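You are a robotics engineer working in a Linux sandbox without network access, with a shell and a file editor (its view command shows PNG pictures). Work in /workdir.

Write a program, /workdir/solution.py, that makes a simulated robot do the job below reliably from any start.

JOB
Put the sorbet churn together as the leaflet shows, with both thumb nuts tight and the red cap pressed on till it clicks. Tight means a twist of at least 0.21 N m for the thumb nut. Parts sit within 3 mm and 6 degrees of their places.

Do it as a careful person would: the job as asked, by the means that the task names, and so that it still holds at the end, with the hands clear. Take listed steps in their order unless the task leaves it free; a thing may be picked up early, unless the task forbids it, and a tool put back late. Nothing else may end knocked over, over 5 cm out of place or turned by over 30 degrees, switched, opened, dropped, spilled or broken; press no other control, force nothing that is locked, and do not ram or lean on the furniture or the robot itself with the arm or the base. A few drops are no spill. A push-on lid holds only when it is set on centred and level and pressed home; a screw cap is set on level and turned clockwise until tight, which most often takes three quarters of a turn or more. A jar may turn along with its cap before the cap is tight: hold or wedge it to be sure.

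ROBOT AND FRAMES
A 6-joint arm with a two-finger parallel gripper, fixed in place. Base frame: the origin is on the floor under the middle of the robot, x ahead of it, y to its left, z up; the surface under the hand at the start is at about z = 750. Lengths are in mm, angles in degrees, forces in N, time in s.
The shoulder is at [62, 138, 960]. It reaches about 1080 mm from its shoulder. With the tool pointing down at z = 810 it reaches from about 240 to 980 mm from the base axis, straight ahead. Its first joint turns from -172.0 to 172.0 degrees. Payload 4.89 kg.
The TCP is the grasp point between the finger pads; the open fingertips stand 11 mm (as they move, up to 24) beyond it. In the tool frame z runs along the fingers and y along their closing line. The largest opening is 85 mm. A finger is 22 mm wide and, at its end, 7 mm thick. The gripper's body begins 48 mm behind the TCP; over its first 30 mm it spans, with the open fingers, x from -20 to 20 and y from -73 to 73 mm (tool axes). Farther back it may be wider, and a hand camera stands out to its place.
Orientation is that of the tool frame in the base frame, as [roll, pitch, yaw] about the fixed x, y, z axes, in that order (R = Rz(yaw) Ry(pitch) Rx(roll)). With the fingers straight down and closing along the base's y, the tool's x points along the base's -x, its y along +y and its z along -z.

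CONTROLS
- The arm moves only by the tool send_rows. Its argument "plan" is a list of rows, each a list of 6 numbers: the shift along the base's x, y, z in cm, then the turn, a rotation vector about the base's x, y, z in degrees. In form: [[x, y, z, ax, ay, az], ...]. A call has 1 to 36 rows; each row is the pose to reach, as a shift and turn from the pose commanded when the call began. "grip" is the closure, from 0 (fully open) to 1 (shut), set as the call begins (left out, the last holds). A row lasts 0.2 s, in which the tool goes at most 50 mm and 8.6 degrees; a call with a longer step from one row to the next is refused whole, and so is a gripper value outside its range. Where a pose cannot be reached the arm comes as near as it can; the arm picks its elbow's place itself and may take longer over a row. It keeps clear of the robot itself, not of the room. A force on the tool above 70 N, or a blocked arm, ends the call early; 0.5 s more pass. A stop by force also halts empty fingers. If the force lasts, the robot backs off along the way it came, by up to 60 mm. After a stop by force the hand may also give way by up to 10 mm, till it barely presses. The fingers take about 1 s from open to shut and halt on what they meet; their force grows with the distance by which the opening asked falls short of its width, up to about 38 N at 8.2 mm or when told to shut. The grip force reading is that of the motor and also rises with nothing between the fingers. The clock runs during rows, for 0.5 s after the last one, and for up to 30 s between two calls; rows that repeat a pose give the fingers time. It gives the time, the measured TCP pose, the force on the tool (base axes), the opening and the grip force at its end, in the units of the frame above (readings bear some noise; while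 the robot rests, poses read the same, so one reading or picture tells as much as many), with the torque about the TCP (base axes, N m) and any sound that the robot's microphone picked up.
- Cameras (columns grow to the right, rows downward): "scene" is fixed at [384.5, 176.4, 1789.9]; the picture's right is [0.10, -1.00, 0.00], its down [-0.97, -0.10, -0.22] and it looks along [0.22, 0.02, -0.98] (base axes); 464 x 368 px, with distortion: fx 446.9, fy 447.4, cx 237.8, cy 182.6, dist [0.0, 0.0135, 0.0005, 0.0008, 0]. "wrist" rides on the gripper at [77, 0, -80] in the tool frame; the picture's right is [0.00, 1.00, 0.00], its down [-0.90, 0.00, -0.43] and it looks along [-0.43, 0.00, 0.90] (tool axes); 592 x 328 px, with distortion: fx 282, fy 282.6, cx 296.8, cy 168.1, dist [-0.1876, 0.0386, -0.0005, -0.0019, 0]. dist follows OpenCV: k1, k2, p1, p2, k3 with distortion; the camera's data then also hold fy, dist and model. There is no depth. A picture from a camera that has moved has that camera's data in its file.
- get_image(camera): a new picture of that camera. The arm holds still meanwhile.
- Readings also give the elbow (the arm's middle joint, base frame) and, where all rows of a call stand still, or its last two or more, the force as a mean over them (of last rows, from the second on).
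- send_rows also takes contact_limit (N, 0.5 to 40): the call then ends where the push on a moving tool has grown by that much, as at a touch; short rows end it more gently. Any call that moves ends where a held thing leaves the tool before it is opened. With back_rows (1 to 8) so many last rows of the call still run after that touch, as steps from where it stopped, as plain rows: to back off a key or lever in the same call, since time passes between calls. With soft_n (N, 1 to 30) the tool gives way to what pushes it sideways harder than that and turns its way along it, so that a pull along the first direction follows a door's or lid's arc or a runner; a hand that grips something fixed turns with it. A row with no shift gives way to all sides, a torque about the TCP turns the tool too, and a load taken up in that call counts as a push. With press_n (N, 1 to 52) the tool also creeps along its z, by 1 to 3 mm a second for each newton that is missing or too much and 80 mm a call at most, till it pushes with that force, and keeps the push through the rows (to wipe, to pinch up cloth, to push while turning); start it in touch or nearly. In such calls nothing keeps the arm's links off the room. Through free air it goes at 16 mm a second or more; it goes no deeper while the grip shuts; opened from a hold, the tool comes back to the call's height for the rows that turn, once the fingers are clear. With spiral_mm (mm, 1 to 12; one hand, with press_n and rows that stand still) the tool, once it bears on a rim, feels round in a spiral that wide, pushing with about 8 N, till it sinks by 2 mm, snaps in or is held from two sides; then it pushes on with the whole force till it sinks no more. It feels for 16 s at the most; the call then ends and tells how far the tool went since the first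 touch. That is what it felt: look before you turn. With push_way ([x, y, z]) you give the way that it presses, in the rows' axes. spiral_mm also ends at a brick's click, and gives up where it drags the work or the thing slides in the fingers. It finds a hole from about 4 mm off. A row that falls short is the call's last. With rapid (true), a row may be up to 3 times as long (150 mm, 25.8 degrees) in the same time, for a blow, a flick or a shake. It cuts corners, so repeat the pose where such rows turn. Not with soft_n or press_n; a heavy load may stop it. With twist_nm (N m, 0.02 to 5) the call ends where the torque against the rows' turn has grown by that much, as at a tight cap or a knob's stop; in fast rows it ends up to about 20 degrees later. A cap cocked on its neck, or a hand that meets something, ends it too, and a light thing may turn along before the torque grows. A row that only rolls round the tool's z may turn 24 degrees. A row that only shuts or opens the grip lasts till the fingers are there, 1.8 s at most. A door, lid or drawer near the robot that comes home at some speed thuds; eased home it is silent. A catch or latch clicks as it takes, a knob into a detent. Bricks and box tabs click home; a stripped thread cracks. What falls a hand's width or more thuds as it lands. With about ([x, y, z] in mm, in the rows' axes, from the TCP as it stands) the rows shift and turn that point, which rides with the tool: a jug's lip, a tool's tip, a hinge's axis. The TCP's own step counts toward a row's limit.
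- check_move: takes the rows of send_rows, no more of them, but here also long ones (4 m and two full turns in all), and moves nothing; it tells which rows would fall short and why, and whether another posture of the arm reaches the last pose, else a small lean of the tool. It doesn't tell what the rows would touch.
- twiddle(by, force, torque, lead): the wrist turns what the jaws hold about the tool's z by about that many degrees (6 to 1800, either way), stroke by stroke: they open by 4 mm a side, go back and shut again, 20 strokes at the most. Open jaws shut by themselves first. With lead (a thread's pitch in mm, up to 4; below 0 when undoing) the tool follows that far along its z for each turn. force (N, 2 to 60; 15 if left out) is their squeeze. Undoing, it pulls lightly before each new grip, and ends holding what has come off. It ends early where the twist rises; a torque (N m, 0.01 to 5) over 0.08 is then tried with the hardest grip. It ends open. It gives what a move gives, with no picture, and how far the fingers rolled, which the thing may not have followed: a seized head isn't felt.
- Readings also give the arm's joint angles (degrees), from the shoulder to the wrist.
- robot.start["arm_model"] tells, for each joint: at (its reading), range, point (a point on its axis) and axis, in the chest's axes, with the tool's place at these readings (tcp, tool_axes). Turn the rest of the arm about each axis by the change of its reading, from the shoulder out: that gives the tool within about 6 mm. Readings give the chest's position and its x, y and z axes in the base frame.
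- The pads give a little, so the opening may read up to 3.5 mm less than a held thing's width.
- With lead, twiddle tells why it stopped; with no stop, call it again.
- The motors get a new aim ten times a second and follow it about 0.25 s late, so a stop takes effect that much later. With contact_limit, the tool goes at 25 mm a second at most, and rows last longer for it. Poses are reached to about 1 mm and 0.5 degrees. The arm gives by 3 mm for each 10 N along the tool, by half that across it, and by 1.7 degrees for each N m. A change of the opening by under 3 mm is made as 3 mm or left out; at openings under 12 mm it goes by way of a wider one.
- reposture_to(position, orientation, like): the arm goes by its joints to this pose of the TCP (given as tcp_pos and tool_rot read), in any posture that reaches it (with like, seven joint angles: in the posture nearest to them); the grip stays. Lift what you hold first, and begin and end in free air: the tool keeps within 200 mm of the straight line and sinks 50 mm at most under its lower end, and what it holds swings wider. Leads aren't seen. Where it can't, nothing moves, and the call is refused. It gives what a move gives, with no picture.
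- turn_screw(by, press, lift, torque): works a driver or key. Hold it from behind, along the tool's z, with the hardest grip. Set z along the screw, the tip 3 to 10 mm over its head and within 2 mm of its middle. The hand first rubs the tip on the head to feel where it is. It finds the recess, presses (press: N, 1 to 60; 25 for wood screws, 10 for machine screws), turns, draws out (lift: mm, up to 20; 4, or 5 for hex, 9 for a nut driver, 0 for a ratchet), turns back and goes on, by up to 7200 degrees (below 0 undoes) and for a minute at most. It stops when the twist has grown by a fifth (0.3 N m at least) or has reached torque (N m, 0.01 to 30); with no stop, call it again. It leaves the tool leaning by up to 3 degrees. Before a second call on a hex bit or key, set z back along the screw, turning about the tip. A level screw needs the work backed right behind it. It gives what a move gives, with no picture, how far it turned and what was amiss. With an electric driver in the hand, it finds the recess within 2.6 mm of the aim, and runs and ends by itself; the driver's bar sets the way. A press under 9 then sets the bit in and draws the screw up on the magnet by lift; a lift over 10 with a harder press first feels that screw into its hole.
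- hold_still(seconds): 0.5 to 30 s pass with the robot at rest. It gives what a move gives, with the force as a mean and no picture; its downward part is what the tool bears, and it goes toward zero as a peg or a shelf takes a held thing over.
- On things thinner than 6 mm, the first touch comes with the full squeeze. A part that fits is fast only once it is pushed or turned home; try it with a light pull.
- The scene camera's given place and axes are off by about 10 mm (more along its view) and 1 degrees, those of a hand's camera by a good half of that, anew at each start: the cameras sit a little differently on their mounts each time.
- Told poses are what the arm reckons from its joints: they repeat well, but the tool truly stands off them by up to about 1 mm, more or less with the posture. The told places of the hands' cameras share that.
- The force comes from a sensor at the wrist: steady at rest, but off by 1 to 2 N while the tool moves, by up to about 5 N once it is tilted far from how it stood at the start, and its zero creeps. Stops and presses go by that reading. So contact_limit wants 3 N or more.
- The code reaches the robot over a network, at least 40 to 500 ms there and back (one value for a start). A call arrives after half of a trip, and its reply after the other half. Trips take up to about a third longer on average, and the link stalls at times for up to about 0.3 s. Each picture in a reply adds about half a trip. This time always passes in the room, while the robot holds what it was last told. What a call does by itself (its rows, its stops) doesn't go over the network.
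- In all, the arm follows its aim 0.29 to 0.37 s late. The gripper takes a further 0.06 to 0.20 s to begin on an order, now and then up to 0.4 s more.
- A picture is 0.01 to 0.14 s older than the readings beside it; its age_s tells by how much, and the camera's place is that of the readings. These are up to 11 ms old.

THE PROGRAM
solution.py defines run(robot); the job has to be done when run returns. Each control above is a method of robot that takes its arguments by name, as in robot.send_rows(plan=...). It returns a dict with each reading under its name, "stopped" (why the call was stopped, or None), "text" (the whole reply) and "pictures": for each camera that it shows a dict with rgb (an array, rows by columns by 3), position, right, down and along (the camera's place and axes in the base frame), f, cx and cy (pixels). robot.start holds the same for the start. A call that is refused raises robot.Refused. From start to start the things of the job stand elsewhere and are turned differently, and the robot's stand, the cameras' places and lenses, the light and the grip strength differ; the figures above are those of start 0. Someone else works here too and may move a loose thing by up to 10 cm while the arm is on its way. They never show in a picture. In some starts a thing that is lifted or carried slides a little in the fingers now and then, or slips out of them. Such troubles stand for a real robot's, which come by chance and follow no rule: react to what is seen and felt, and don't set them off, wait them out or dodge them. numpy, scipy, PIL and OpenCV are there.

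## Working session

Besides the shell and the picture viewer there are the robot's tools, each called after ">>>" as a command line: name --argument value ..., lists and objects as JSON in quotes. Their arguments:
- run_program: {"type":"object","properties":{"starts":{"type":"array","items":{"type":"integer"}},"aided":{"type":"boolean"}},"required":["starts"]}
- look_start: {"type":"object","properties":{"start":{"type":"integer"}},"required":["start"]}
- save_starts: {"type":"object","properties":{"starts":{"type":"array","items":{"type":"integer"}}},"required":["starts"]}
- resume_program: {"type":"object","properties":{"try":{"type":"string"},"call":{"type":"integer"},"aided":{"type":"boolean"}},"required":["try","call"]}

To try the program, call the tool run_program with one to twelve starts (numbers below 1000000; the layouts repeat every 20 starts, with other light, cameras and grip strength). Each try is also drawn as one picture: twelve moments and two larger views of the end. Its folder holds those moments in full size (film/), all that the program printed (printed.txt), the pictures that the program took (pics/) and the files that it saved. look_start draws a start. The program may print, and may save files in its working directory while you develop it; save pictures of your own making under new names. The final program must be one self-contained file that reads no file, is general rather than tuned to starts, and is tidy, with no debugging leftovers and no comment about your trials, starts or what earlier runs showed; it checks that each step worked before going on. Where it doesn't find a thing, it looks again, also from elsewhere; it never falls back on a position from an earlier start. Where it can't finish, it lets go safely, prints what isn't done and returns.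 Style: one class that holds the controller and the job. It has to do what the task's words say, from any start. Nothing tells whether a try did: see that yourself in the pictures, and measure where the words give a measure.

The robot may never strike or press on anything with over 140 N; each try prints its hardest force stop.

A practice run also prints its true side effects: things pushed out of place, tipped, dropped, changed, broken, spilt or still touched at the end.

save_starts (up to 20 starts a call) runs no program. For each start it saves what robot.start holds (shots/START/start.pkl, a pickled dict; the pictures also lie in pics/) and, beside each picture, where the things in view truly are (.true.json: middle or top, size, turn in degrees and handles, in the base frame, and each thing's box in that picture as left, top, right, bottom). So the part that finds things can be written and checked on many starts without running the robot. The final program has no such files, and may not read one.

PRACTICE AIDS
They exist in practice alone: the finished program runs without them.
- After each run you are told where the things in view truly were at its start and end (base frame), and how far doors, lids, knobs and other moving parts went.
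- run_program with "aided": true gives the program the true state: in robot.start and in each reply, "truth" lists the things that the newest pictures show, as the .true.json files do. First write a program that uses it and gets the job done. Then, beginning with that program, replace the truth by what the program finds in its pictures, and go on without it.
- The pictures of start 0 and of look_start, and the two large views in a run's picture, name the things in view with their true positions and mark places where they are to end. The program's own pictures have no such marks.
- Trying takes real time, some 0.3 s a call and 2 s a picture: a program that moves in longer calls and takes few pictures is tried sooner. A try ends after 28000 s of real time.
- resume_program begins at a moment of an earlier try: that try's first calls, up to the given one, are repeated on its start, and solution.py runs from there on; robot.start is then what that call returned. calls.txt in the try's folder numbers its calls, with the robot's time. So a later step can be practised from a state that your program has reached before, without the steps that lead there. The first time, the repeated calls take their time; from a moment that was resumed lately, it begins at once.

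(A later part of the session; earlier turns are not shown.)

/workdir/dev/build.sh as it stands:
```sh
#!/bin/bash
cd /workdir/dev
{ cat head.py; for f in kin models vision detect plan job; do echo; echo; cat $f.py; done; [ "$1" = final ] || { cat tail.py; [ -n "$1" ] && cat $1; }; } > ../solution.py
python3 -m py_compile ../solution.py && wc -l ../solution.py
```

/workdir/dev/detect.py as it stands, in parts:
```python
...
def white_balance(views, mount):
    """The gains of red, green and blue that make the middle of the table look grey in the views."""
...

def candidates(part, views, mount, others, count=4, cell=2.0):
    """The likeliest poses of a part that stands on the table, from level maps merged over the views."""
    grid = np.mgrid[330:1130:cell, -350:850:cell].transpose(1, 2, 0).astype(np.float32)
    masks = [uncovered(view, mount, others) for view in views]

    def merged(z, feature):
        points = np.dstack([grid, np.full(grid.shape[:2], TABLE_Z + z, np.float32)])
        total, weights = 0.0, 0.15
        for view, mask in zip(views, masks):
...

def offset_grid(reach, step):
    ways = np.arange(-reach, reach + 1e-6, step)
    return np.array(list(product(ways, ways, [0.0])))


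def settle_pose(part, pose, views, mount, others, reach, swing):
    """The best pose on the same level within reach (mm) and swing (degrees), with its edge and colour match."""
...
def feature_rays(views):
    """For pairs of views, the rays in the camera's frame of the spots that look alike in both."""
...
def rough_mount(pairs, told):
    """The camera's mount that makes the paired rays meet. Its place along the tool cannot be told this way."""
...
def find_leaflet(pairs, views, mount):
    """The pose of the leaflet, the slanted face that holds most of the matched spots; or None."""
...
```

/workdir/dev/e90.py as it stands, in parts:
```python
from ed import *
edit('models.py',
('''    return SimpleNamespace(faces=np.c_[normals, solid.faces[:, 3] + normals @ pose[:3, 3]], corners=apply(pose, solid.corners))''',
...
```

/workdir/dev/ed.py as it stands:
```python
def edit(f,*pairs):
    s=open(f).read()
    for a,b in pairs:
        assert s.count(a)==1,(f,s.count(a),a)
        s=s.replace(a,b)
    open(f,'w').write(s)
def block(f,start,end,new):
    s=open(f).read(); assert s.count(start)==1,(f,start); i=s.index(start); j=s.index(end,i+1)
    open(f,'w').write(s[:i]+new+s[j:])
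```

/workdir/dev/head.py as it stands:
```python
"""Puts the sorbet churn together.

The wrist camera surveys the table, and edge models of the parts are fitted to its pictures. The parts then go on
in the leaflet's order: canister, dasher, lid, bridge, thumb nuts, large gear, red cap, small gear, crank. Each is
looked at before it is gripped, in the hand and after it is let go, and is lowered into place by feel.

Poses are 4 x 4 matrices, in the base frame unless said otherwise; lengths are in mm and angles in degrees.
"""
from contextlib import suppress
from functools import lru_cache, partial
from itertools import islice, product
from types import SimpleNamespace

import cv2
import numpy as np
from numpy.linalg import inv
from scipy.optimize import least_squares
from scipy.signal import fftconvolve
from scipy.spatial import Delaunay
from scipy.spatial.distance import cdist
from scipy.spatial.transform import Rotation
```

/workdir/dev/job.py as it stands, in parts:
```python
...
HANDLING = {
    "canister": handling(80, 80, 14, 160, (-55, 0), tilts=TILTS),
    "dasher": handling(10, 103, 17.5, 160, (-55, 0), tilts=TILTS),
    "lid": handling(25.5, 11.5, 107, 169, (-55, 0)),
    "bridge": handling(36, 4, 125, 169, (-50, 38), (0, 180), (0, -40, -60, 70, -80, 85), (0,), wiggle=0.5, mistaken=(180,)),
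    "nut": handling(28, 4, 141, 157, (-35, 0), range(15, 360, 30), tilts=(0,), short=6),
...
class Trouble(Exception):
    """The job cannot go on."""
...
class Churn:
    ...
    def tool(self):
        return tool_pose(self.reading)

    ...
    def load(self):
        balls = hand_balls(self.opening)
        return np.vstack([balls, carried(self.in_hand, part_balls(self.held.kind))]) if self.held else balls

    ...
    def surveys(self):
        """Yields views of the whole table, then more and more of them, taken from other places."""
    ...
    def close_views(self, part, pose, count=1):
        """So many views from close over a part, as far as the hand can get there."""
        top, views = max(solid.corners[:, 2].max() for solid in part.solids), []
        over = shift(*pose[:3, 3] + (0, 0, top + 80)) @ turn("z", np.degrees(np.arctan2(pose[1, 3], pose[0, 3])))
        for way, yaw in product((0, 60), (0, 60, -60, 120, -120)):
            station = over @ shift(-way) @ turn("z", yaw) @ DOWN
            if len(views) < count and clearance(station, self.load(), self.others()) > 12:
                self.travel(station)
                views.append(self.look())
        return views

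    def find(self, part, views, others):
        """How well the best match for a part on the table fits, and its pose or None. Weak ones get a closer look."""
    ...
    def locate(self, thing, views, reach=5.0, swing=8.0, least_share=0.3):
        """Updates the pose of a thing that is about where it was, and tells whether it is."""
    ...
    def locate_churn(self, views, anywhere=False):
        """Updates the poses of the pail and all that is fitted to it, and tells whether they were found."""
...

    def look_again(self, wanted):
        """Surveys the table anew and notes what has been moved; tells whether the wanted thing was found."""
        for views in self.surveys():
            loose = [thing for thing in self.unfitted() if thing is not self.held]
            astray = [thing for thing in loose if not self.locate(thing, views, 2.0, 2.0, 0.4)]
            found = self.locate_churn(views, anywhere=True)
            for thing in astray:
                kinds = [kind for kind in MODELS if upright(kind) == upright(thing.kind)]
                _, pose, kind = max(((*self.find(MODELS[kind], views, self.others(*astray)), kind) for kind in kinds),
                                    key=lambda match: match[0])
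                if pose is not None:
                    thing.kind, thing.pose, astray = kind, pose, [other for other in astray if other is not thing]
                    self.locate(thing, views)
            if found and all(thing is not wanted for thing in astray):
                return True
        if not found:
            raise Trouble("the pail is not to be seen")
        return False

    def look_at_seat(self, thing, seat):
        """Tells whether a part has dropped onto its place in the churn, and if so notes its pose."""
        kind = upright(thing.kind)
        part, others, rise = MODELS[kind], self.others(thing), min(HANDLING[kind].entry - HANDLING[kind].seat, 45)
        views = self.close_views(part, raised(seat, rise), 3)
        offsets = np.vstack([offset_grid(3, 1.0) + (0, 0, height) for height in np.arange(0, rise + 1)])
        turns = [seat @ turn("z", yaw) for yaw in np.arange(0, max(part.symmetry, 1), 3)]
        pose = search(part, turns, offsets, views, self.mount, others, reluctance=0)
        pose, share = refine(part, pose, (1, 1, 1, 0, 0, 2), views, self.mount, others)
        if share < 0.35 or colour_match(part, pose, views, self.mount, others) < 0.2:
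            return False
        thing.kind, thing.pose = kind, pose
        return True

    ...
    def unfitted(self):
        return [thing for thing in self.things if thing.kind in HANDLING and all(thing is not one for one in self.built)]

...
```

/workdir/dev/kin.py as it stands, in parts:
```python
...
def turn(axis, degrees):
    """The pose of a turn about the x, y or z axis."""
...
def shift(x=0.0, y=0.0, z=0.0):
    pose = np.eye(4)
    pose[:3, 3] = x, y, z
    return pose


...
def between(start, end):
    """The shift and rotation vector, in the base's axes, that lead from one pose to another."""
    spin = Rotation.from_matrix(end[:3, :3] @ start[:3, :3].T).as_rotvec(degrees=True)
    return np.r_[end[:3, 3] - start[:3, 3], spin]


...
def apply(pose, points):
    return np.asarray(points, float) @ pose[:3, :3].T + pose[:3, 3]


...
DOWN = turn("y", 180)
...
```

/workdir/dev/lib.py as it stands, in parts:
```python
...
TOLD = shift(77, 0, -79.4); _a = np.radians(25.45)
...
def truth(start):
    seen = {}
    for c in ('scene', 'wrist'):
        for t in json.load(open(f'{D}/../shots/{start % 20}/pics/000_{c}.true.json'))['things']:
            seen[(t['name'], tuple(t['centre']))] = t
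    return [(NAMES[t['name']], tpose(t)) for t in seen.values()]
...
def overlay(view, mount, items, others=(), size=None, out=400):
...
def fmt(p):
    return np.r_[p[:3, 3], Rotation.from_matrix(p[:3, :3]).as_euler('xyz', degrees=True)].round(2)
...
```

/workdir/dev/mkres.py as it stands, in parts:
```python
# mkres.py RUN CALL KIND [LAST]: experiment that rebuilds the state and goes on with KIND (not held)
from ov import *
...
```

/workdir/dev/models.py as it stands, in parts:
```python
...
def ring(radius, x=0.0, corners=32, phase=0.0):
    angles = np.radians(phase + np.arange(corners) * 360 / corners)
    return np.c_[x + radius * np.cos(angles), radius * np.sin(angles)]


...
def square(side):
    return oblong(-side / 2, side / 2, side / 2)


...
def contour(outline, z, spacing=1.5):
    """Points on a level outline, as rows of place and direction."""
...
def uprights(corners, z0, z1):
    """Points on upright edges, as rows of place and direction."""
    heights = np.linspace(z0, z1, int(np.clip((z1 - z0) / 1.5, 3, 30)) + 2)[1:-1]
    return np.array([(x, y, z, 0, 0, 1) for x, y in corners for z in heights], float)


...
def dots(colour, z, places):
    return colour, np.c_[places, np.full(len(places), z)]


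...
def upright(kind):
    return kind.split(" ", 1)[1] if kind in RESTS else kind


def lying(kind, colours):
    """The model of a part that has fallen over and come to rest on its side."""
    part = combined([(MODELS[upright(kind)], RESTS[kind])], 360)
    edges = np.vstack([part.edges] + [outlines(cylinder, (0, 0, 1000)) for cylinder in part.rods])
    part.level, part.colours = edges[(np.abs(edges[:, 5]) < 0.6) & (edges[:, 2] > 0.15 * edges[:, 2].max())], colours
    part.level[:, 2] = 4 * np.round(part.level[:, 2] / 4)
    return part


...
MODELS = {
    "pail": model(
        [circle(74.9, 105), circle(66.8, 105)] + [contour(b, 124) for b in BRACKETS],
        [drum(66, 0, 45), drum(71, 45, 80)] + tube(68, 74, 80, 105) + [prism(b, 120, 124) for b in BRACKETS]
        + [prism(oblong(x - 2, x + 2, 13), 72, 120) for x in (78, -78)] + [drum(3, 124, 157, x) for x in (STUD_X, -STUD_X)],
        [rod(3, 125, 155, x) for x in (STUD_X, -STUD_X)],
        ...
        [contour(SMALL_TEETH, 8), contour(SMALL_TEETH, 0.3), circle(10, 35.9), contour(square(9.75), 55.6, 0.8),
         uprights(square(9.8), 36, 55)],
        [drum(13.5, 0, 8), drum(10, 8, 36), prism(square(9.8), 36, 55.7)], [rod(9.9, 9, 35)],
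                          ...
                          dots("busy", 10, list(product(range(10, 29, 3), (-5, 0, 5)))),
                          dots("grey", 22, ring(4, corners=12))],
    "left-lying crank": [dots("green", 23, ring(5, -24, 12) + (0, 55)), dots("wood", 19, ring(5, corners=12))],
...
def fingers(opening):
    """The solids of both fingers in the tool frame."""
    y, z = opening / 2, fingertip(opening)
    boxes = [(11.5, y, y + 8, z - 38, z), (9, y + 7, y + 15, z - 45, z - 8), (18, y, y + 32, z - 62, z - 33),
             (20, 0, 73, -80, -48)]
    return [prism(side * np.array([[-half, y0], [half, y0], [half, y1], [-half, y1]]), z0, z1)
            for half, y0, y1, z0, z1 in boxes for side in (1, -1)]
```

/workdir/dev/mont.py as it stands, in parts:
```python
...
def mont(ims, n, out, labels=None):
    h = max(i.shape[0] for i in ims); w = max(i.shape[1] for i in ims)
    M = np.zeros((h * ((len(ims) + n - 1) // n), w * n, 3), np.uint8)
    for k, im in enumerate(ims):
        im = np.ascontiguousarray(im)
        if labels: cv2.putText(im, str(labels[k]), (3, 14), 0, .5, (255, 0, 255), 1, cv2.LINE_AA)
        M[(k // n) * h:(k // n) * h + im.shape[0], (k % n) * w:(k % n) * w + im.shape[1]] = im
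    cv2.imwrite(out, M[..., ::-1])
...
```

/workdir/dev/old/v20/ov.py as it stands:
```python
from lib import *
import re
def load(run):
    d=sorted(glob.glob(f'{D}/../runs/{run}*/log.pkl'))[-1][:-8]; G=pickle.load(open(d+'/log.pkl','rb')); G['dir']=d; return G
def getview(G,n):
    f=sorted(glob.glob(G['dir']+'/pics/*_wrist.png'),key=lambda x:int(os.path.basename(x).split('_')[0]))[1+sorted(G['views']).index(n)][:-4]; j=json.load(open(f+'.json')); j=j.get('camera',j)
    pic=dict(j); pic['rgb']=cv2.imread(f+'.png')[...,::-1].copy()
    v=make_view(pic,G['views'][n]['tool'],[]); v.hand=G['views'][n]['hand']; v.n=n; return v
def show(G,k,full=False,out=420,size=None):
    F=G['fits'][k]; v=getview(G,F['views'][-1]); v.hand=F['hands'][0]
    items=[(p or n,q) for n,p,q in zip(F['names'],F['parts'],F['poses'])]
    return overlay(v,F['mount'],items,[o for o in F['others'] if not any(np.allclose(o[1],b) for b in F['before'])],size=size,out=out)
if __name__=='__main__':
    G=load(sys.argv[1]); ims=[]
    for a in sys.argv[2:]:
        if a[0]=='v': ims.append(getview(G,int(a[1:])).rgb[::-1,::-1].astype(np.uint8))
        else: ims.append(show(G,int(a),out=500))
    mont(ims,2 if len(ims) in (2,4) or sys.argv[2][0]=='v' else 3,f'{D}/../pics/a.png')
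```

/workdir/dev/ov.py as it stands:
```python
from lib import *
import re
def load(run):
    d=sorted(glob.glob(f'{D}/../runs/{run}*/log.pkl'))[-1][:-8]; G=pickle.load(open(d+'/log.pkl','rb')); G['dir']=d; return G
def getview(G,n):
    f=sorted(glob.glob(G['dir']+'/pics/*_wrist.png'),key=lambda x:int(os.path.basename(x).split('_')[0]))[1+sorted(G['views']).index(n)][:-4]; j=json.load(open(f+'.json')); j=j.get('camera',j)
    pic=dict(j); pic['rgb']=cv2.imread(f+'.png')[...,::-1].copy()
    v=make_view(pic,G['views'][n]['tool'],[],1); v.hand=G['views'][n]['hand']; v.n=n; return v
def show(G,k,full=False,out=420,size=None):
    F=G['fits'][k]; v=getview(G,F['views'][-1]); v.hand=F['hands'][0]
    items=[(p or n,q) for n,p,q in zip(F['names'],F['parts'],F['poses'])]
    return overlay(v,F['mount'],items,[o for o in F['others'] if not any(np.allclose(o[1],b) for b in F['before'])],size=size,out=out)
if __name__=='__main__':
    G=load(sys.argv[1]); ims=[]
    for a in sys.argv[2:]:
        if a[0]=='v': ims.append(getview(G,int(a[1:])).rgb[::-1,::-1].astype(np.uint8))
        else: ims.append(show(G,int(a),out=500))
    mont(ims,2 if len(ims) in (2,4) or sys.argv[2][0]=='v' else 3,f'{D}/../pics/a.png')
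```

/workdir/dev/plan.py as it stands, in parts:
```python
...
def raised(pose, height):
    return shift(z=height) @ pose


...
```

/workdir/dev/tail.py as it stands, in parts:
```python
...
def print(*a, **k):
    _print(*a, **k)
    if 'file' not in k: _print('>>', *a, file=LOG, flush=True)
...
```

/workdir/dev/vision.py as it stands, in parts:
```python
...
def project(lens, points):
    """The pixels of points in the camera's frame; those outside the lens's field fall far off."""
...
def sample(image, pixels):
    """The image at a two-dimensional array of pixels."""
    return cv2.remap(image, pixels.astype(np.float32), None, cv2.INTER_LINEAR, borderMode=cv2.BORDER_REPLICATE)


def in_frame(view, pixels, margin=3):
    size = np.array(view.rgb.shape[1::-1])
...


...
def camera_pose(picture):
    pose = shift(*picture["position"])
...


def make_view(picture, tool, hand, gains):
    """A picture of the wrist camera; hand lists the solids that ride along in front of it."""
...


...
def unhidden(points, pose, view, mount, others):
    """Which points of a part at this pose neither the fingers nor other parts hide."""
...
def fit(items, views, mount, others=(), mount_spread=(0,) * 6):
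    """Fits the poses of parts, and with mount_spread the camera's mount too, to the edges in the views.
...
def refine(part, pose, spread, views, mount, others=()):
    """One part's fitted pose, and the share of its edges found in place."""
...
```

View /workdir/pics/a.png

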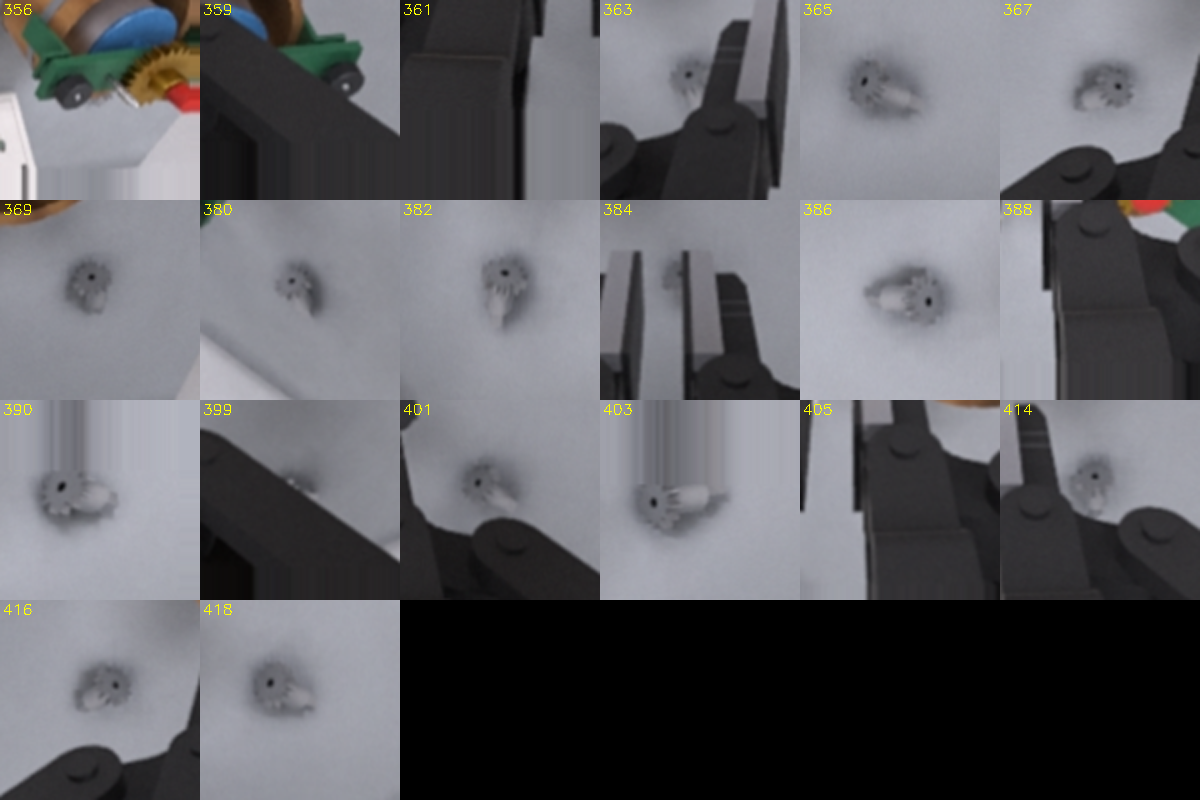

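```bash
cd /workdir/dev; cat > t51.py <<'E'
from lib import *
d='/workdir/runs/043_start206/pics'
fs=sorted(glob.glob(d+'/*_wrist.png'),key=lambda x:int(os.path.basename(x).split('_')[0]))
def V(f,op,g=np.ones(3)):
    j=json.load(open(f[:-4]+'.json')); j=dict(j.get('camera',j)); j['rgb']=cv2.imread(f)[...,::-1].copy()
    return make_view(j,camera_pose(j)@inv(TOLD),fingers(op),g)
first=[V(f,85) for f in fs[1:10]]; g=white_balance(first,TOLD); first=[V(f,85,g) for f in fs[1:10]]
m=rough_mount(feature_rays(first),TOLD); T=truth(6)
items=[(MODELS[k],p,(1,1,0,0,0,1)) for k,p in T if k in('pail','bridge','lid','large gear')]
best=max((fit(items,first,raised(m,h),(),(4,4,4,.5,.5,.5)) for h in(-8,0,8)),key=lambda r:r[2].sum()); m=fit(items,first,best[1],(),(2,2,2,.5,.5,.5))[1]
leaf=find_leaflet(feature_rays(first),first,m)
pail=shift(703,380,750)@turn('z',-90)
others=[('leaflet',leaf),('pail',pail),('bridge',raised(pail,125)),('large gear',raised(pail,141)),('crank',dict(T)['crank'])]
views=[V(f,9,g) for f in fs if 359<=int(os.path.basename(f)[:3])<=411]
pickle.dump((views,m,others),open('t51.pkl','wb')); print(len(views),fmt(m))
for n in (9,18,len(views)):
  for k in('fallen small gear','small gear'):
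    for p in candidates(MODELS[k],views[:n],m,others):
        q,s,c=settle_pose(MODELS[k],p,views[:n],m,others,12,6); print(n,k,fmt(p)[[0,1,5]],fmt(q)[[0,1,5]],round(s,2),round(c,2))
E
python3 t51.py
```

```text
26 [ 73.53   4.21 -86.6  -25.04   0.06  90.36]
9 fallen small gear [882.   534.    -9.75] [881.31 532.48  -9.44] 0.16 0.9
9 fallen small gear [ 898.    552.   -179.23] [ 899.41  552.25 -174.95] 0.15 0.91
9 fallen small gear [728.   98.  -26.7] [723.81  94.94 -24.32] 0.16 0.54
9 fallen small gear [904.   530.    56.49] [900.82 529.57  49.98] 0.14 0.93
9 small gear [866.   532.    40.21] [866.   531.72  41.  ] 0.12 0.9
9 small gear [892.   546.    80.42] [892.3  545.21  80.41] 0.13 0.89
9 small gear [890.   524.    50.26] [890.81 520.27  49.44] 0.12 0.9
9 small gear [744.   466.    60.31] [739.67 466.85  60.07] 0.09 0.85
18 fallen small gear [876.   540.    79.09] [876.15 537.99  77.08] 0.1 0.95
18 fallen small gear [896.   530.    39.54] [896.11 531.32  39.78] 0.15 0.96
18 fallen small gear [896.   554.   175.12] [899.48 554.6  174.47] 0.13 0.95
18 fallen small gear [728.   98.  -26.7] [730.63  83.63 -27.18] 0.19 0.43
18 small gear [870.   528.    70.36] [870.38 529.19  70.93] 0.1 0.95
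18 small gear [894.   542.    40.21] [893.35 540.89  38.34] 0.13 0.96
18 small gear [870.   550.    50.26] [872.28 550.18  50.49] 0.1 0.95
18 small gear [892.   520.    40.21] [892.24 520.47  41.66] 0.1 0.96
26 fallen small gear [896.   530.    39.54] [896.31 531.57  39.47] 0.15 0.96
26 fallen small gear [876.   540.    79.09] [876.66 538.06  77.01] 0.12 0.94
26 fallen small gear [898.   554.   169.48] [899.67 554.65 171.85] 0.13 0.95
26 fallen small gear [730.   98.  -26.7] [730.65  83.76 -27.14] 0.19 0.45
26 small gear [868.   530.    30.16] [867.28 529.96  31.59] 0.1 0.94
26 small gear [894.   544.    10.05] [892.45 545.14   8.95] 0.13 0.94
26 small gear [892.   522.    50.26] [892.93 524.21  52.48] 0.12 0.96
26 small gear [872.   552.    50.26] [873.34 551.47  49.88] 0.12 0.94
```

```bash
cd /workdir/dev; cat > t52.py <<'E'
from lib import *
views,m,others=pickle.load(open('t51.pkl','rb'))
grid=np.mgrid[840:940:0.5,490:590:0.5].transpose(1,2,0); pts=np.dstack([grid,np.full(grid.shape[:2],767.)]); ims=[]
for i,v in enumerate(views):
    px=project(v.lens,apply(inv(v.tool@m),pts)); ok=in_frame(v,px[100,100])
    if ok and unhidden(np.array([[885,540,765.]]),np.eye(4),v,m,others)[0]:
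        im=sample(v.rgb,px)[::-1,::-1].clip(0,255).astype(np.uint8).copy(); cv2.putText(im,str(i),(2,14),0,0.5,(255,255,0),1); cv2.drawMarker(im,(100,100),(255,0,0),0,8); ims.append(im)
mont(ims,6,'/workdir/pics/a.png')
E
python3 t52.py
```

```text
(no output)
```

View /workdir/pics/a.png

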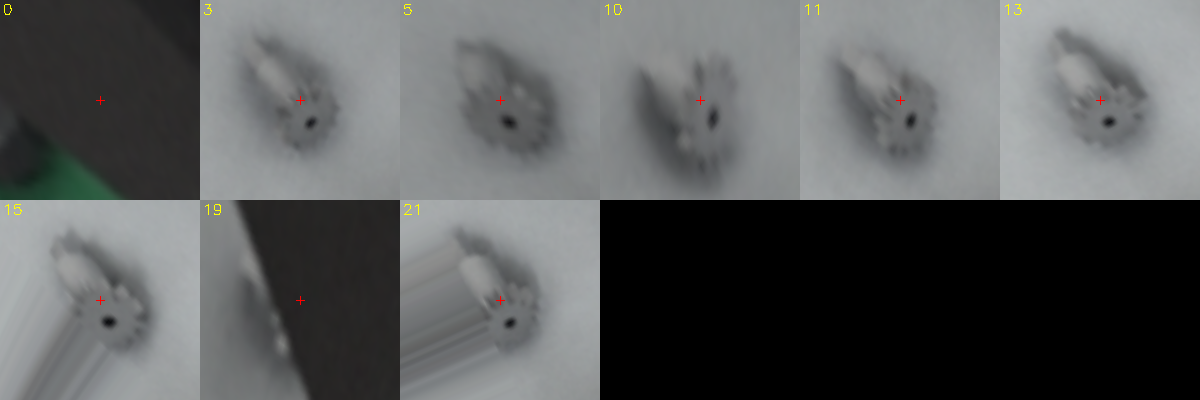

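```bash
cd /workdir/dev; mkdir -p old/v24; cp head.py kin.py models.py vision.py detect.py plan.py job.py old/v24/; cat > e92.py <<'E'
from ed import *
block('job.py','    def look_again(self, wanted):','    def look_at_seat(',
'''    def recognise(self, thing, views, others):
        """Looks for a thing all over the table, standing or lying; updates it and tells whether it was found."""
        best = 0.0
        for kind in postures(thing.kind) if views else ():
            score, pose = self.find(MODELS[kind], views, others)
            if score > best:
                best, thing.kind, thing.pose = score, kind, pose
        if best:
            self.locate(thing, views)
        return best > 0

    def hunch_views(self, thing, views, others):
        """Close views of the spots that look most like a thing, however faintly."""
        spots = [pose for kind in postures(thing.kind) for pose in candidates(MODELS[kind], views, self.mount, others, 1)]
        return [view for spot in spots for view in self.close_views(MODELS[upright(thing.kind)], spot, 2)]

    def look_again(self, wanted):
        """Surveys the table anew and notes what has been moved; tells whether the wanted thing was found."""
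        for views in self.surveys():
            loose = [thing for thing in self.unfitted() if thing is not self.held]
            astray = [thing for thing in loose if not self.locate(thing, views, 2.0, 2.0, 0.4)]
            found = self.locate_churn(views, anywhere=True)
            for thing in astray:
                others = self.others(*astray)
                if (self.recognise(thing, views, others)
                        or thing is wanted and self.recognise(thing, self.hunch_views(thing, views, others), others)):
                    astray = [other for other in astray if other is not thing]
            if found and all(thing is not wanted for thing in astray):
                return True
        if not found:
            raise Trouble("the pail is not to be seen")
        return False

''')
edit('models.py',('''def lying(kind, colours):''','''def postures(kind):
    """The kinds under which a part is known, standing and lying."""
    return [other for other in MODELS if upright(other) == upright(kind)]


def lying(kind, colours):'''))
E
python3 e92.py
cat > mk8.py <<'E'
from lib import *
views,m,others=pickle.load(open('t51.pkl','rb')); T=dict(truth(6)); pail=dict(others)['pail']
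things=[('leaflet',dict(others)['leaflet']),('pail',pail)]+[(k,raised(pail,HANDLING[k].seat)@shift(x)@turn('z',y)) for k,x,y in (('canister',0,0),('dasher',0,0),('lid',0,0),('bridge',0,0),('nut',88,12),('nut',-88,12),('large gear',0,0),('cap',0,0))]+[('crank',T['crank']),('small gear',T['small gear'])]
area=np.vstack([apply(p,MODELS[k].solids[0].corners)[:,:2] for k,p in truth(6)+[things[0]]])
s=open('mkres.py').read(); body=s[s.index("f'''"):s.rindex("''')")+3]
F=dict(mount=m); things=[(k,p.tolist()) for k,p in things]; kind='small gear'; last=None
open('x8.py','w').write(eval(body))
E
python3 mk8.py; ./build.sh x8.py
```

```text
1651 ../solution.py
```

>>> resume_program --try "043_start206" --call 369

```text
start 206: the program ran to its end; ended at 1713 s after 123 calls; force stops 0; side effects: none; picture: runs/044_start206/film.png
truly, at the start (base frame, mm): churn pail middle [703.0, 380.0, 828.0], turned -91.0 degrees; churn canister middle [747.0, 568.0, 800.0], turned -105.0 degrees; churn dasher middle [723.0, 687.0, 825.0], turned 81.0 degrees; canister lid middle [633.0, 578.0, 762.0], turned 91.0 degrees; gear bridge middle [574.0, 294.0, 773.0], turned -96.0 degrees; large gear middle [567.0, 79.0, 760.0], turned -64.0 degrees; small gear middle [837.0, 470.0, 778.0], turned 97.0 degrees; churn crank middle [738.0, 73.0, 772.0], turned -5.0 degrees; thumb nut middle [834.0, 115.0, 758.0], turned -43.0 degrees; thumb nut middle [646.0, 106.0, 758.0], turned 121.0 degrees
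truly, at the end (base frame, mm): churn pail middle [703.0, 380.0, 828.0], turned -90.0 degrees; churn canister middle [703.0, 381.0, 814.0], turned -121.0 degrees; canister lid middle [703.0, 381.0, 869.0], turned 76.0 degrees; gear bridge middle [702.0, 380.0, 898.0], turned -90.0 degrees; large gear middle [703.0, 381.0, 901.0], turned -1.0 degrees; small gear middle [900.0, 550.0, 762.0], turned -75.0 degrees; churn crank middle [738.0, 73.0, 772.0], turned -5.0 degrees; thumb nut middle [703.0, 468.0, 899.0], turned -12.0 degrees; thumb nut middle [702.0, 292.0, 899.0], turned 162.0 degrees; shaft cap middle [703.0, 381.0, 918.0], turned 21.0 degrees
Trying again: the small gear is not where it was.
Not done: the small gear is not to be seen. Not fitted: crank, small gear.
```

```bash
cd /workdir/runs/044_start206; grep -v "^#\|^view" log.txt | grep -v " crank \| whole" | cut -c1-110 | head -64
```

```text
== look_again small gear
fit1 small gear v[16, 18, 20] 836.1 470.4 750.0 0.0 0.0 97.1 d=-0.9,0.4,0.0,0.0,0.0,0.1 s=0.02
fit3 small gear v[16, 18, 20] 869.0 528.9 750.0 0.0 0.0 81.1 d=0.0,-0.1,0.0,0.0,0.0,0.6 s=0.11
fit4 small gear v[16, 18, 20] 890.1 545.4 750.0 0.0 0.0 80.4 d=0.1,-0.6,0.0,0.0,0.0,-0.0 s=0.13
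fit5 small gear v[16, 18, 20] 401.2 -282.5 750.0 0.0 0.0 60.4 d=-0.8,-1.5,0.0,0.0,0.0,0.1 s=0.11
fit6 small gear v[16, 18, 20] 893.9 517.9 750.0 0.0 0.0 19.2 d=1.9,-0.1,0.0,0.0,0.0,-0.9 s=0.09
fit7 fallen small gear v[16, 18, 20] 892.9 527.8 750.0 0.0 0.0 38.0 d=-0.1,-0.2,0.0,0.0,0.0,-1.6 s=0.18
fit8 fallen small gear v[16, 18, 20] 898.5 553.1 750.0 0.0 0.0 -177.0 d=-0.5,0.1,0.0,0.0,0.0,2.2 s=0.16
fit9 fallen small gear v[16, 18, 20] 875.0 538.6 750.0 0.0 0.0 55.7 d=-0.0,-0.4,0.0,0.0,0.0,-0.7 s=0.15
fit10 fallen small gear v[16, 18, 20] 727.9 85.1 750.0 0.0 0.0 -27.1 d=0.9,-0.9,0.0,0.0,0.0,-0.4 s=0.19
== close_views
== close_views
fit12 small gear v[34, 36, 38] 836.2 470.2 750.0 0.0 0.0 97.1 d=-0.8,0.2,0.0,0.0,0.0,0.1 s=0.02
fit14 small gear v[34, 36, 38] 871.2 528.3 750.0 0.0 0.0 80.4 d=0.2,0.3,0.0,0.0,0.0,-0.1 s=0.10
fit15 small gear v[34, 36, 38] 891.8 540.9 750.0 0.0 0.0 38.7 d=-0.2,-1.1,0.0,0.0,0.0,-1.5 s=0.12
fit16 small gear v[34, 36, 38] 870.3 550.6 750.0 0.0 0.0 51.3 d=0.3,0.6,0.0,0.0,0.0,1.1 s=0.10
fit17 small gear v[34, 36, 38] 893.9 518.3 750.0 0.0 0.0 19.5 d=1.9,0.3,0.0,0.0,0.0,-0.6 s=0.09
fit18 fallen small gear v[34, 36, 38] 895.4 530.2 750.0 0.0 0.0 39.0 d=0.4,0.2,0.0,0.0,0.0,-0.6 s=0.16
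fit19 fallen small gear v[34, 36, 38] 875.6 539.0 750.0 0.0 0.0 77.3 d=-0.4,1.0,0.0,0.0,0.0,-1.8 s=0.11
fit20 fallen small gear v[34, 36, 38] 897.1 551.7 750.0 0.0 0.0 170.5 d=-1.9,-0.3,0.0,0.0,0.0,1.0 s=0.14
fit21 fallen small gear v[34, 36, 38] 727.9 84.2 750.0 0.0 0.0 -26.7 d=0.9,-1.8,0.0,0.0,0.0,-0.0 s=0.19
== close_views
== close_views
fit23 small gear v[52, 54, 56] 835.0 472.6 750.0 0.0 0.0 98.0 d=-2.0,2.6,0.0,0.0,0.0,1.0 s=0.03
fit25 small gear v[52, 54, 56] 891.3 543.2 750.0 0.0 0.0 37.8 d=-0.7,-0.8,0.0,0.0,0.0,-2.4 s=0.13
fit26 small gear v[52, 54, 56] 868.4 530.3 750.0 0.0 0.0 39.8 d=0.4,0.3,0.0,0.0,0.0,-0.4 s=0.11
fit27 small gear v[52, 54, 56] 869.6 552.1 750.0 0.0 0.0 51.1 d=-0.4,0.1,0.0,0.0,0.0,0.8 s=0.12
fit28 small gear v[52, 54, 56] 890.0 523.8 750.0 0.0 0.0 70.5 d=0.0,1.8,0.0,0.0,0.0,0.1 s=0.11
fit29 fallen small gear v[52, 54, 56] 895.2 530.2 750.0 0.0 0.0 39.1 d=0.2,0.2,0.0,0.0,0.0,-0.5 s=0.15
fit30 fallen small gear v[52, 54, 56] 875.0 539.8 750.0 0.0 0.0 55.2 d=-1.0,-0.2,0.0,0.0,0.0,-1.3 s=0.14
fit31 fallen small gear v[52, 54, 56] 897.4 552.3 750.0 0.0 0.0 168.5 d=-1.6,0.3,0.0,0.0,0.0,-1.0 s=0.14
fit32 fallen small gear v[52, 54, 56] 727.9 84.4 750.0 0.0 0.0 -27.2 d=0.9,-1.6,0.0,0.0,0.0,-0.5 s=0.18
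== close_views
== close_views
== fit_part small gear bridge
== pick small gear
fit33 small gear v[61] 837.1 470.0 750.0 0.0 0.0 97.1 d=0.1,0.0,0.0,0.0,0.0,0.1 s=0.01
>> Trying again: the small gear is not where it was.
== look_again small gear
fit35 small gear v[76, 78, 80] 836.9 469.7 750.0 0.0 0.0 97.2 d=-0.1,-0.3,0.0,0.0,0.0,0.2 s=0.02
fit37 small gear v[76, 78, 80] 865.1 531.3 750.0 0.0 0.0 41.1 d=-0.9,-0.7,0.0,0.0,0.0,0.9 s=0.13
fit38 small gear v[76, 78, 80] 891.2 532.1 750.0 0.0 0.0 10.5 d=0.2,1.1,0.0,0.0,0.0,0.5 s=0.15
fit39 small gear v[76, 78, 80] 400.3 -293.4 750.0 0.0 0.0 60.4 d=1.3,0.6,0.0,0.0,0.0,0.1 s=0.18
fit40 small gear v[76, 78, 80] 871.0 549.8 750.0 0.0 0.0 38.9 d=0.0,-0.2,0.0,0.0,0.0,-1.3 s=0.11
fit41 fallen small gear v[76, 78, 80] 893.7 528.0 750.0 0.0 0.0 40.9 d=0.7,-0.0,0.0,0.0,0.0,1.3 s=0.16
fit42 fallen small gear v[76, 78, 80] 901.1 554.0 750.0 0.0 0.0 178.3 d=2.1,1.0,0.0,0.0,0.0,-0.2 s=0.14
fit43 fallen small gear v[76, 78, 80] 874.4 538.9 750.0 0.0 0.0 56.7 d=0.4,-0.1,0.0,0.0,0.0,0.2 s=0.17
fit44 fallen small gear v[76, 78, 80] 722.9 94.2 750.0 0.0 0.0 -23.7 d=-1.1,0.2,0.0,0.0,0.0,3.0 s=0.16
== close_views
== close_views
fit46 small gear v[94, 96, 98] 836.2 470.4 750.0 0.0 0.0 96.9 d=-0.8,0.4,0.0,0.0,0.0,-0.1 s=0.02
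fit48 small gear v[94, 96, 98] 869.5 529.1 750.0 0.0 0.0 21.9 d=1.5,1.1,0.0,0.0,0.0,1.8 s=0.12
fit49 small gear v[94, 96, 98] 891.5 543.8 750.0 0.0 0.0 20.4 d=0.5,-0.2,0.0,0.0,0.0,0.3 s=0.12
fit50 small gear v[94, 96, 98] 868.2 550.3 750.0 0.0 0.0 52.3 d=0.2,0.3,0.0,0.0,0.0,2.0 s=0.10
fit51 small gear v[94, 96, 98] 889.9 519.8 750.0 0.0 0.0 39.4 d=-0.1,-0.2,0.0,0.0,0.0,-0.8 s=0.10
fit52 fallen small gear v[94, 96, 98] 895.9 530.8 750.0 0.0 0.0 40.1 d=0.9,0.8,0.0,0.0,0.0,0.5 s=0.16
fit53 fallen small gear v[94, 96, 98] 875.9 537.6 750.0 0.0 0.0 78.7 d=-0.1,-0.4,0.0,0.0,0.0,-0.4 s=0.12
fit54 fallen small gear v[94, 96, 98] 1040.9 -126.1 750.0 0.0 0.0 79.3 d=-0.1,-0.1,0.0,0.0,0.0,-0.9 s=0.19
fit55 fallen small gear v[94, 96, 98] 728.1 84.3 750.0 0.0 0.0 -26.7 d=1.1,-1.7,0.0,0.0,0.0,0.0 s=0.18
== close_views
== close_views
fit57 small gear v[112, 114, 116] 835.1 472.8 750.0 0.0 0.0 97.4 d=-1.9,2.8,0.0,0.0,0.0,0.4 s=0.03
fit59 small gear v[112, 114, 116] 868.9 529.3 750.0 0.0 0.0 22.2 d=0.9,1.3,0.0,0.0,0.0,2.1 s=0.11
fit60 small gear v[112, 114, 116] 889.9 543.1 750.0 0.0 0.0 51.4 d=-0.1,-0.9,0.0,0.0,0.0,1.2 s=0.11
```

```bash
cd /workdir/dev; cat > e93.py <<'E'
from ed import *
edit('job.py',('''        over = shift(*pose[:3, 3] + (0, 0, top + 80)) @ turn("z", np.degrees(np.arctan2(pose[1, 3], pose[0, 3])))
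        for way, yaw in product((0, 60), (0, 60, -60, 120, -120)):
            station = over @ shift(-way) @ turn("z", yaw) @ DOWN
''','''        over = shift(*pose[:3, 3] + (0, 0, top)) @ turn("z", np.degrees(np.arctan2(pose[1, 3], pose[0, 3])))
        for (way, lean), yaw in product(((0, 0), (60, 0), (0, 20), (0, 35)), (0, 60, -60, 120, -120)):
            station = over @ turn("y", -lean) @ shift(-way, 0, 80) @ turn("z", yaw) @ DOWN
'''))
E
python3 e93.py; ./build.sh x8.py
```

```text
1651 ../solution.py
```

>>> resume_program --try "043_start206" --call 369

```text
start 206: the program ran to its end; ended at 1895 s after 178 calls; force stops 0; side effects: none; picture: runs/045_start206/film.png
truly, at the start (base frame, mm): churn pail middle [703.0, 380.0, 828.0], turned -91.0 degrees; churn canister middle [747.0, 568.0, 800.0], turned -105.0 degrees; churn dasher middle [723.0, 687.0, 825.0], turned 81.0 degrees; canister lid middle [633.0, 578.0, 762.0], turned 91.0 degrees; gear bridge middle [574.0, 294.0, 773.0], turned -96.0 degrees; large gear middle [567.0, 79.0, 760.0], turned -64.0 degrees; small gear middle [837.0, 470.0, 778.0], turned 97.0 degrees; churn crank middle [738.0, 73.0, 772.0], turned -5.0 degrees; thumb nut middle [834.0, 115.0, 758.0], turned -43.0 degrees; thumb nut middle [646.0, 106.0, 758.0], turned 121.0 degrees
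truly, at the end (base frame, mm): churn pail middle [703.0, 380.0, 828.0], turned -90.0 degrees; churn canister middle [703.0, 381.0, 814.0], turned -121.0 degrees; canister lid middle [703.0, 381.0, 869.0], turned 76.0 degrees; gear bridge middle [702.0, 380.0, 898.0], turned -90.0 degrees; large gear middle [703.0, 381.0, 901.0], turned -1.0 degrees; small gear middle [900.0, 550.0, 762.0], turned -75.0 degrees; churn crank middle [738.0, 73.0, 772.0], turned -5.0 degrees; thumb nut middle [703.0, 468.0, 899.0], turned -12.0 degrees; thumb nut middle [702.0, 292.0, 899.0], turned 162.0 degrees; shaft cap middle [703.0, 381.0, 918.0], turned 21.0 degrees
Trying again: the small gear is not where it was.
Not done: the small gear is not to be seen. Not fitted: crank, small gear.
```

```bash
cd /workdir/runs/045_start206; grep -v "^#\|^view" log.txt | grep -v " crank \| whole" | cut -c1-110 | sed -n 11,24p;  grep -v "^#\|^view" log.txt | grep "gear v\[[0-9]*, [0-9]*, [0-9]*\] [89]" | grep -v "s=0.[01]" | cut -c1-110 | head; cd /workdir/dev; cat > t53.py <<'E'
from ov import *
G=load('045'); F=next(F for F in G['fits'] if F['names']==['fallen small gear'] and len(F['views'])<6)
views=[getview(G,n) for n in F['views']]; m=F['mount']; o=F['others']; part=MODELS['fallen small gear']
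q,s,c=settle_pose(part,shift(899,549,750)@turn('z',35),views,m,o,6,15); print(fmt(q),s,c,[refine(part,q,(1,1,0,0,0,1),[v],m,o)[1].round(2) for v in views])
mont([overlay(v,m,[(part,q)],o,out=300) for v in views],4,'/workdir/pics/a.png')
pickle.dump((views,m,o,q),open('t53.pkl','wb'))
E
python3 t53.py
```

```text
== close_views
== close_views
fit11 small gear v[25, 27, 29] 886.6 526.5 750.0 0.0 0.0 71.6 d=-0.4,0.5,0.0,0.0,0.0,1.2 s=0.11
fit12 small gear v[25, 27, 29] 870.1 521.5 750.0 0.0 0.0 79.7 d=0.1,-0.5,0.0,0.0,0.0,-0.7 s=0.07
fit13 small gear v[25, 27, 29] 730.8 451.6 750.0 0.0 0.0 8.7 d=-0.2,0.6,0.0,0.0,0.0,-1.3 s=0.10
fit14 small gear v[25, 27, 29] 894.7 540.6 750.0 0.0 0.0 50.5 d=-0.3,-0.4,0.0,0.0,0.0,0.3 s=0.10
fit15 fallen small gear v[25, 27, 29] 898.1 532.6 750.0 0.0 0.0 37.3 d=0.1,-0.4,0.0,0.0,0.0,-2.2 s=0.14
fit16 fallen small gear v[25, 27, 29] 875.5 536.2 750.0 0.0 0.0 96.9 d=0.5,0.2,0.0,0.0,0.0,0.9 s=0.06
fit17 fallen small gear v[25, 27, 29] 899.3 552.6 750.0 0.0 0.0 179.3 d=0.3,-0.4,0.0,0.0,0.0,-1.5 s=0.08
fit18 fallen small gear v[25, 27, 29] 758.7 436.9 750.0 0.0 0.0 -60.7 d=-0.3,-0.1,0.0,0.0,0.0,-0.1 s=0.06
fit20 small gear v[44, 46, 48] 836.4 470.2 750.0 0.0 0.0 97.4 d=-0.6,0.2,0.0,0.0,0.0,0.4 s=0.02
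fit22 small gear v[44, 46, 48] 871.2 528.4 750.0 0.0 0.0 82.6 d=0.2,0.4,0.0,0.0,0.0,2.1 s=0.11
fit23 small gear v[44, 46, 48] 892.2 541.5 750.0 0.0 0.0 39.6 d=0.2,-0.5,0.0,0.0,0.0,-0.6 s=0.13
fit24 small gear v[44, 46, 48] 892.8 516.8 750.0 0.0 0.0 20.3 d=0.8,-1.2,0.0,0.0,0.0,0.2 s=0.08
fit65 fallen small gear v[103, 105, 107] 892.9 527.4 750.0 0.0 0.0 38.1 d=-0.1,-0.6,0.0,0.0,0.0,-1.4 s=0.20
[899.93 549.46 750.     0.     0.    34.74] 0.06921672779713171 0.8447191 [np.float64(0.09), np.float64(0.07), np.float64(0.07), np.float64(0.05)]
```

View /workdir/pics/a.png

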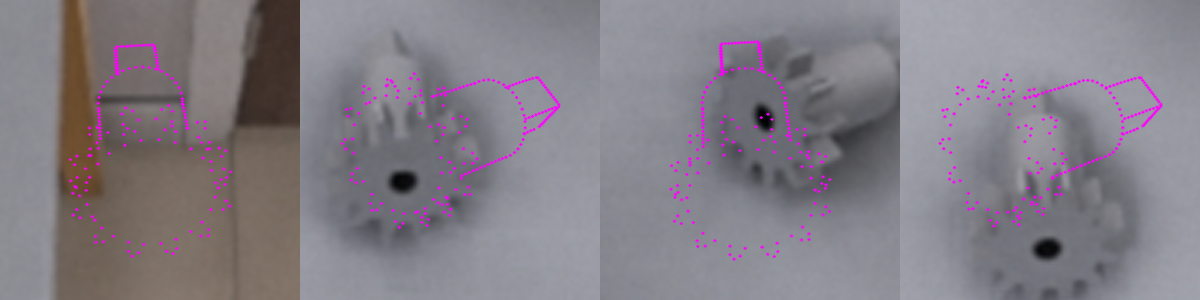

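```bash
cd /workdir/dev; cat > e94.py <<'E'
from ed import *
edit('ov.py',("[1+sorted(G['views']).index(n)][:-4]","[sorted(G['views']).index(n)-len(G['views'])][:-4]"))
E
python3 e94.py; python3 t53.py
```

```text
[897.3  547.98 750.     0.     0.    35.24] 0.23331517135327476 0.8805057 [np.float64(0.19), np.float64(0.27), np.float64(0.19), np.float64(0.27)]
```

View /workdir/pics/a.png

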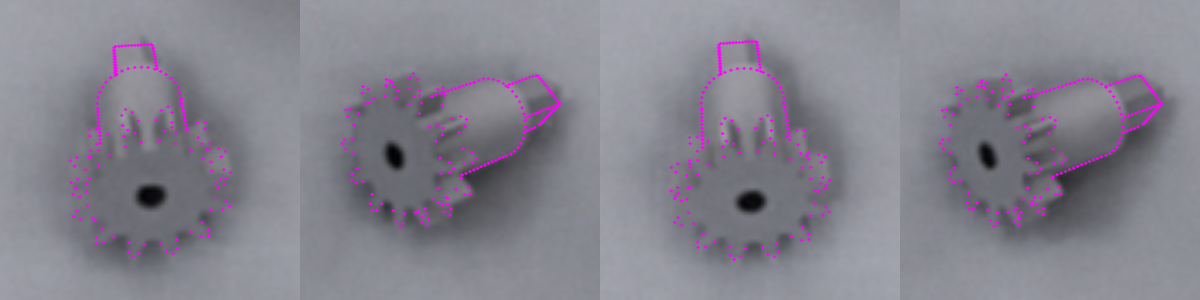

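```bash
cd /workdir/runs; grep -l "== stand_up fallen small gear" */log.txt; cd ../dev; cat > t54.py <<'E'
from ov import *
import copy
sets=[]
v,m,o=pickle.load(open('t51.pkl','rb')); true=shift(897.3,548,750)@turn('z',35.2)
sets+=[('206 far9',v[:9],m,o,true),('206 far18',v[:18],m,o,true)]
v,m,o,q=pickle.load(open('t53.pkl','rb')); sets+=[('206 close',v,m,o,true)]
for d in sorted(glob.glob('../runs/*/log.txt')):
    s=open(d).read()
    if '== stand_up fallen small gear' in s:
        G=load(d.split('/')[2]); Fs=[F for F in G['fits'] if F['names']==['fallen small gear']]
        F=max((F for F in Fs if len(F['views'])>=8),key=lambda F:F['shares'][0],default=None); N=Fs[[i for i,f in enumerate(Fs) if len(f['views'])==2][0]]
        if F: sets.append((d.split('/')[2]+' far',[getview(G,n) for n in F['views']],F['mount'],F['others'],N['poses'][0]))
        sets.append((d.split('/')[2]+' near',[getview(G,n) for n in N['views']],N['mount'],N['others'],N['poses'][0]))
pickle.dump(sets,open('t54.pkl','wb'))
E
python3 t54.py; cat > t55.py <<'E'
from lib import *
part=MODELS['fallen small gear']
for name,views,m,o,true in pickle.load(open('t54.pkl','rb')):
    q,s,c=settle_pose(part,true,views,m,o,3,6); out=f'{name}: true {s:.2f} {c:.2f} |'
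    for k in ('fallen small gear','small gear'):
        ms=sorted((settle_pose(MODELS[k],p,views,m,o,12,6) for p in candidates(MODELS[k],views,m,o)),key=lambda x:-x[1]*x[2])
        for q,s,c in ms[:2 if k[0]=='f' else 1]: e=between(true,q); out+=f' {k[0]}({np.hypot(*e[:2]):.0f}mm {e[5]:.0f}deg {s:.2f} {c:.2f})'
    print(out)
E
python3 t55.py
```

```text
032_start88/log.txt
033_start88/log.txt
206 far9: true 0.24 0.91 | f(22mm -45deg 0.16 0.90) f(19mm 15deg 0.14 0.93) s(6mm 45deg 0.13 0.89)
206 far18: true 0.25 0.95 | f(17mm 5deg 0.15 0.96) f(7mm 139deg 0.13 0.95) s(8mm 3deg 0.13 0.96)
206 close: true 0.23 0.88 | f(15mm 2deg 0.14 0.89) f(5mm 144deg 0.08 0.88) s(24mm 36deg 0.11 0.87)
032_start88 far: true 0.45 0.82 | f(1mm 1deg 0.45 0.82) f(24mm 12deg 0.23 0.75) s(4mm 127deg 0.23 0.78)
032_start88 near: true 0.45 0.78 | f(0mm -0deg 0.44 0.78) f(31mm -152deg 0.23 0.71) s(12mm 146deg 0.15 0.73)
033_start88 far: true 0.44 0.83 | f(0mm -0deg 0.44 0.83) f(34mm -145deg 0.23 0.75) s(15mm 136deg 0.21 0.78)
033_start88 near: true 0.45 0.79 | f(0mm 0deg 0.46 0.79) f(31mm -152deg 0.21 0.71) s(11mm 144deg 0.18 0.74)
```

```bash
cd /workdir/dev; cat > e95.py <<'E'
from ed import *
edit('models.py',('''         uprights(square(9.8), 36, 55)],''','''         uprights(square(9.8), 36, 55), contour(ring(3.3, corners=80), 0)],'''),
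('''                          dots("grey", 22, ring(4, corners=12))],''','''                          dots("grey", 22, ring(4, corners=12)), dots("black", 18, [(-25, 0)])],'''))
E
python3 e95.py; python3 t55.py
```

```text
206 far9: true 0.41 0.89 | f(4mm -9deg 0.39 0.90) f(156mm 18deg 0.19 0.79) s(6mm 45deg 0.13 0.89)
206 far18: true 0.41 0.94 | f(2mm 3deg 0.41 0.94) f(22mm -50deg 0.17 0.91) s(8mm 3deg 0.13 0.96)
206 close: true 0.39 0.87 | f(172mm 19deg 0.16 0.82) f(185mm 39deg 0.14 0.81) s(24mm 36deg 0.11 0.87)
032_start88 far: true 0.42 0.81 | f(5mm -10deg 0.34 0.78) f(31mm -150deg 0.26 0.76) s(4mm 127deg 0.23 0.78)
032_start88 near: true 0.49 0.76 | f(8mm 3deg 0.30 0.71) f(31mm -153deg 0.23 0.70) s(12mm 146deg 0.15 0.73)
033_start88 far: true 0.45 0.82 | f(1mm 1deg 0.45 0.82) f(31mm -153deg 0.28 0.74) s(15mm 136deg 0.21 0.78)
033_start88 near: true 0.44 0.78 | f(31mm -150deg 0.25 0.72) f(272mm 25deg 0.24 0.70) s(11mm 144deg 0.18 0.74)
```

```bash
cd /workdir/dev; cat > t56.py <<'E'
from lib import *
import inspect
src=open('detect.py').read(); fn=src[src.index('def candidates'):src.index('def offset_grid')]
part=MODELS['fallen small gear']; base=part.colours[:3]; S=pickle.load(open('t54.pkl','rb'))
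for label,cols,nms,count in (('noblack',base,22,4),('noblack nms8 x8',base,8,8),('black nms8 x8',part.colours,8,8),('busybore',[base[0],base[2],dots('busy',18,[(-25,0)])],22,4),('busybore nms8',[base[0],base[2],dots('busy',18,[(-25,0)])],8,8),('grey only',[base[2]],22,4)):
    exec(fn.replace('< 22','< %d'%nms)); part.colours=cols; out=label+':'
    for name,views,m,o,true in S:
        cs=candidates(part,views,m,o,count); es=[between(true,p) for p in cs]
        hit=[(i,round(np.hypot(*e[:2])),round(e[5])) for i,e in enumerate(es) if np.abs(e[:2]).max()<13 and abs(e[5])<16]
        out+=f' {hit[0] if hit else "-"}'
    print(out)
E
python3 t56.py
```

```text
noblack: - - - - (0, 6, 8) - (0, 6, 8)
noblack nms8 x8: - - - (3, 6, -15) (0, 6, 8) (3, 1, -4) (0, 6, 8)
black nms8 x8: (0, 5, -7) (0, 2, 4) - (7, 2, -4) (4, 6, 8) (3, 1, -4) (2, 6, 8)
busybore: - - - - (1, 6, 8) - -
busybore nms8: - - - - (1, 6, 8) - -
grey only: - - - - (1, 7, 8) - -
```

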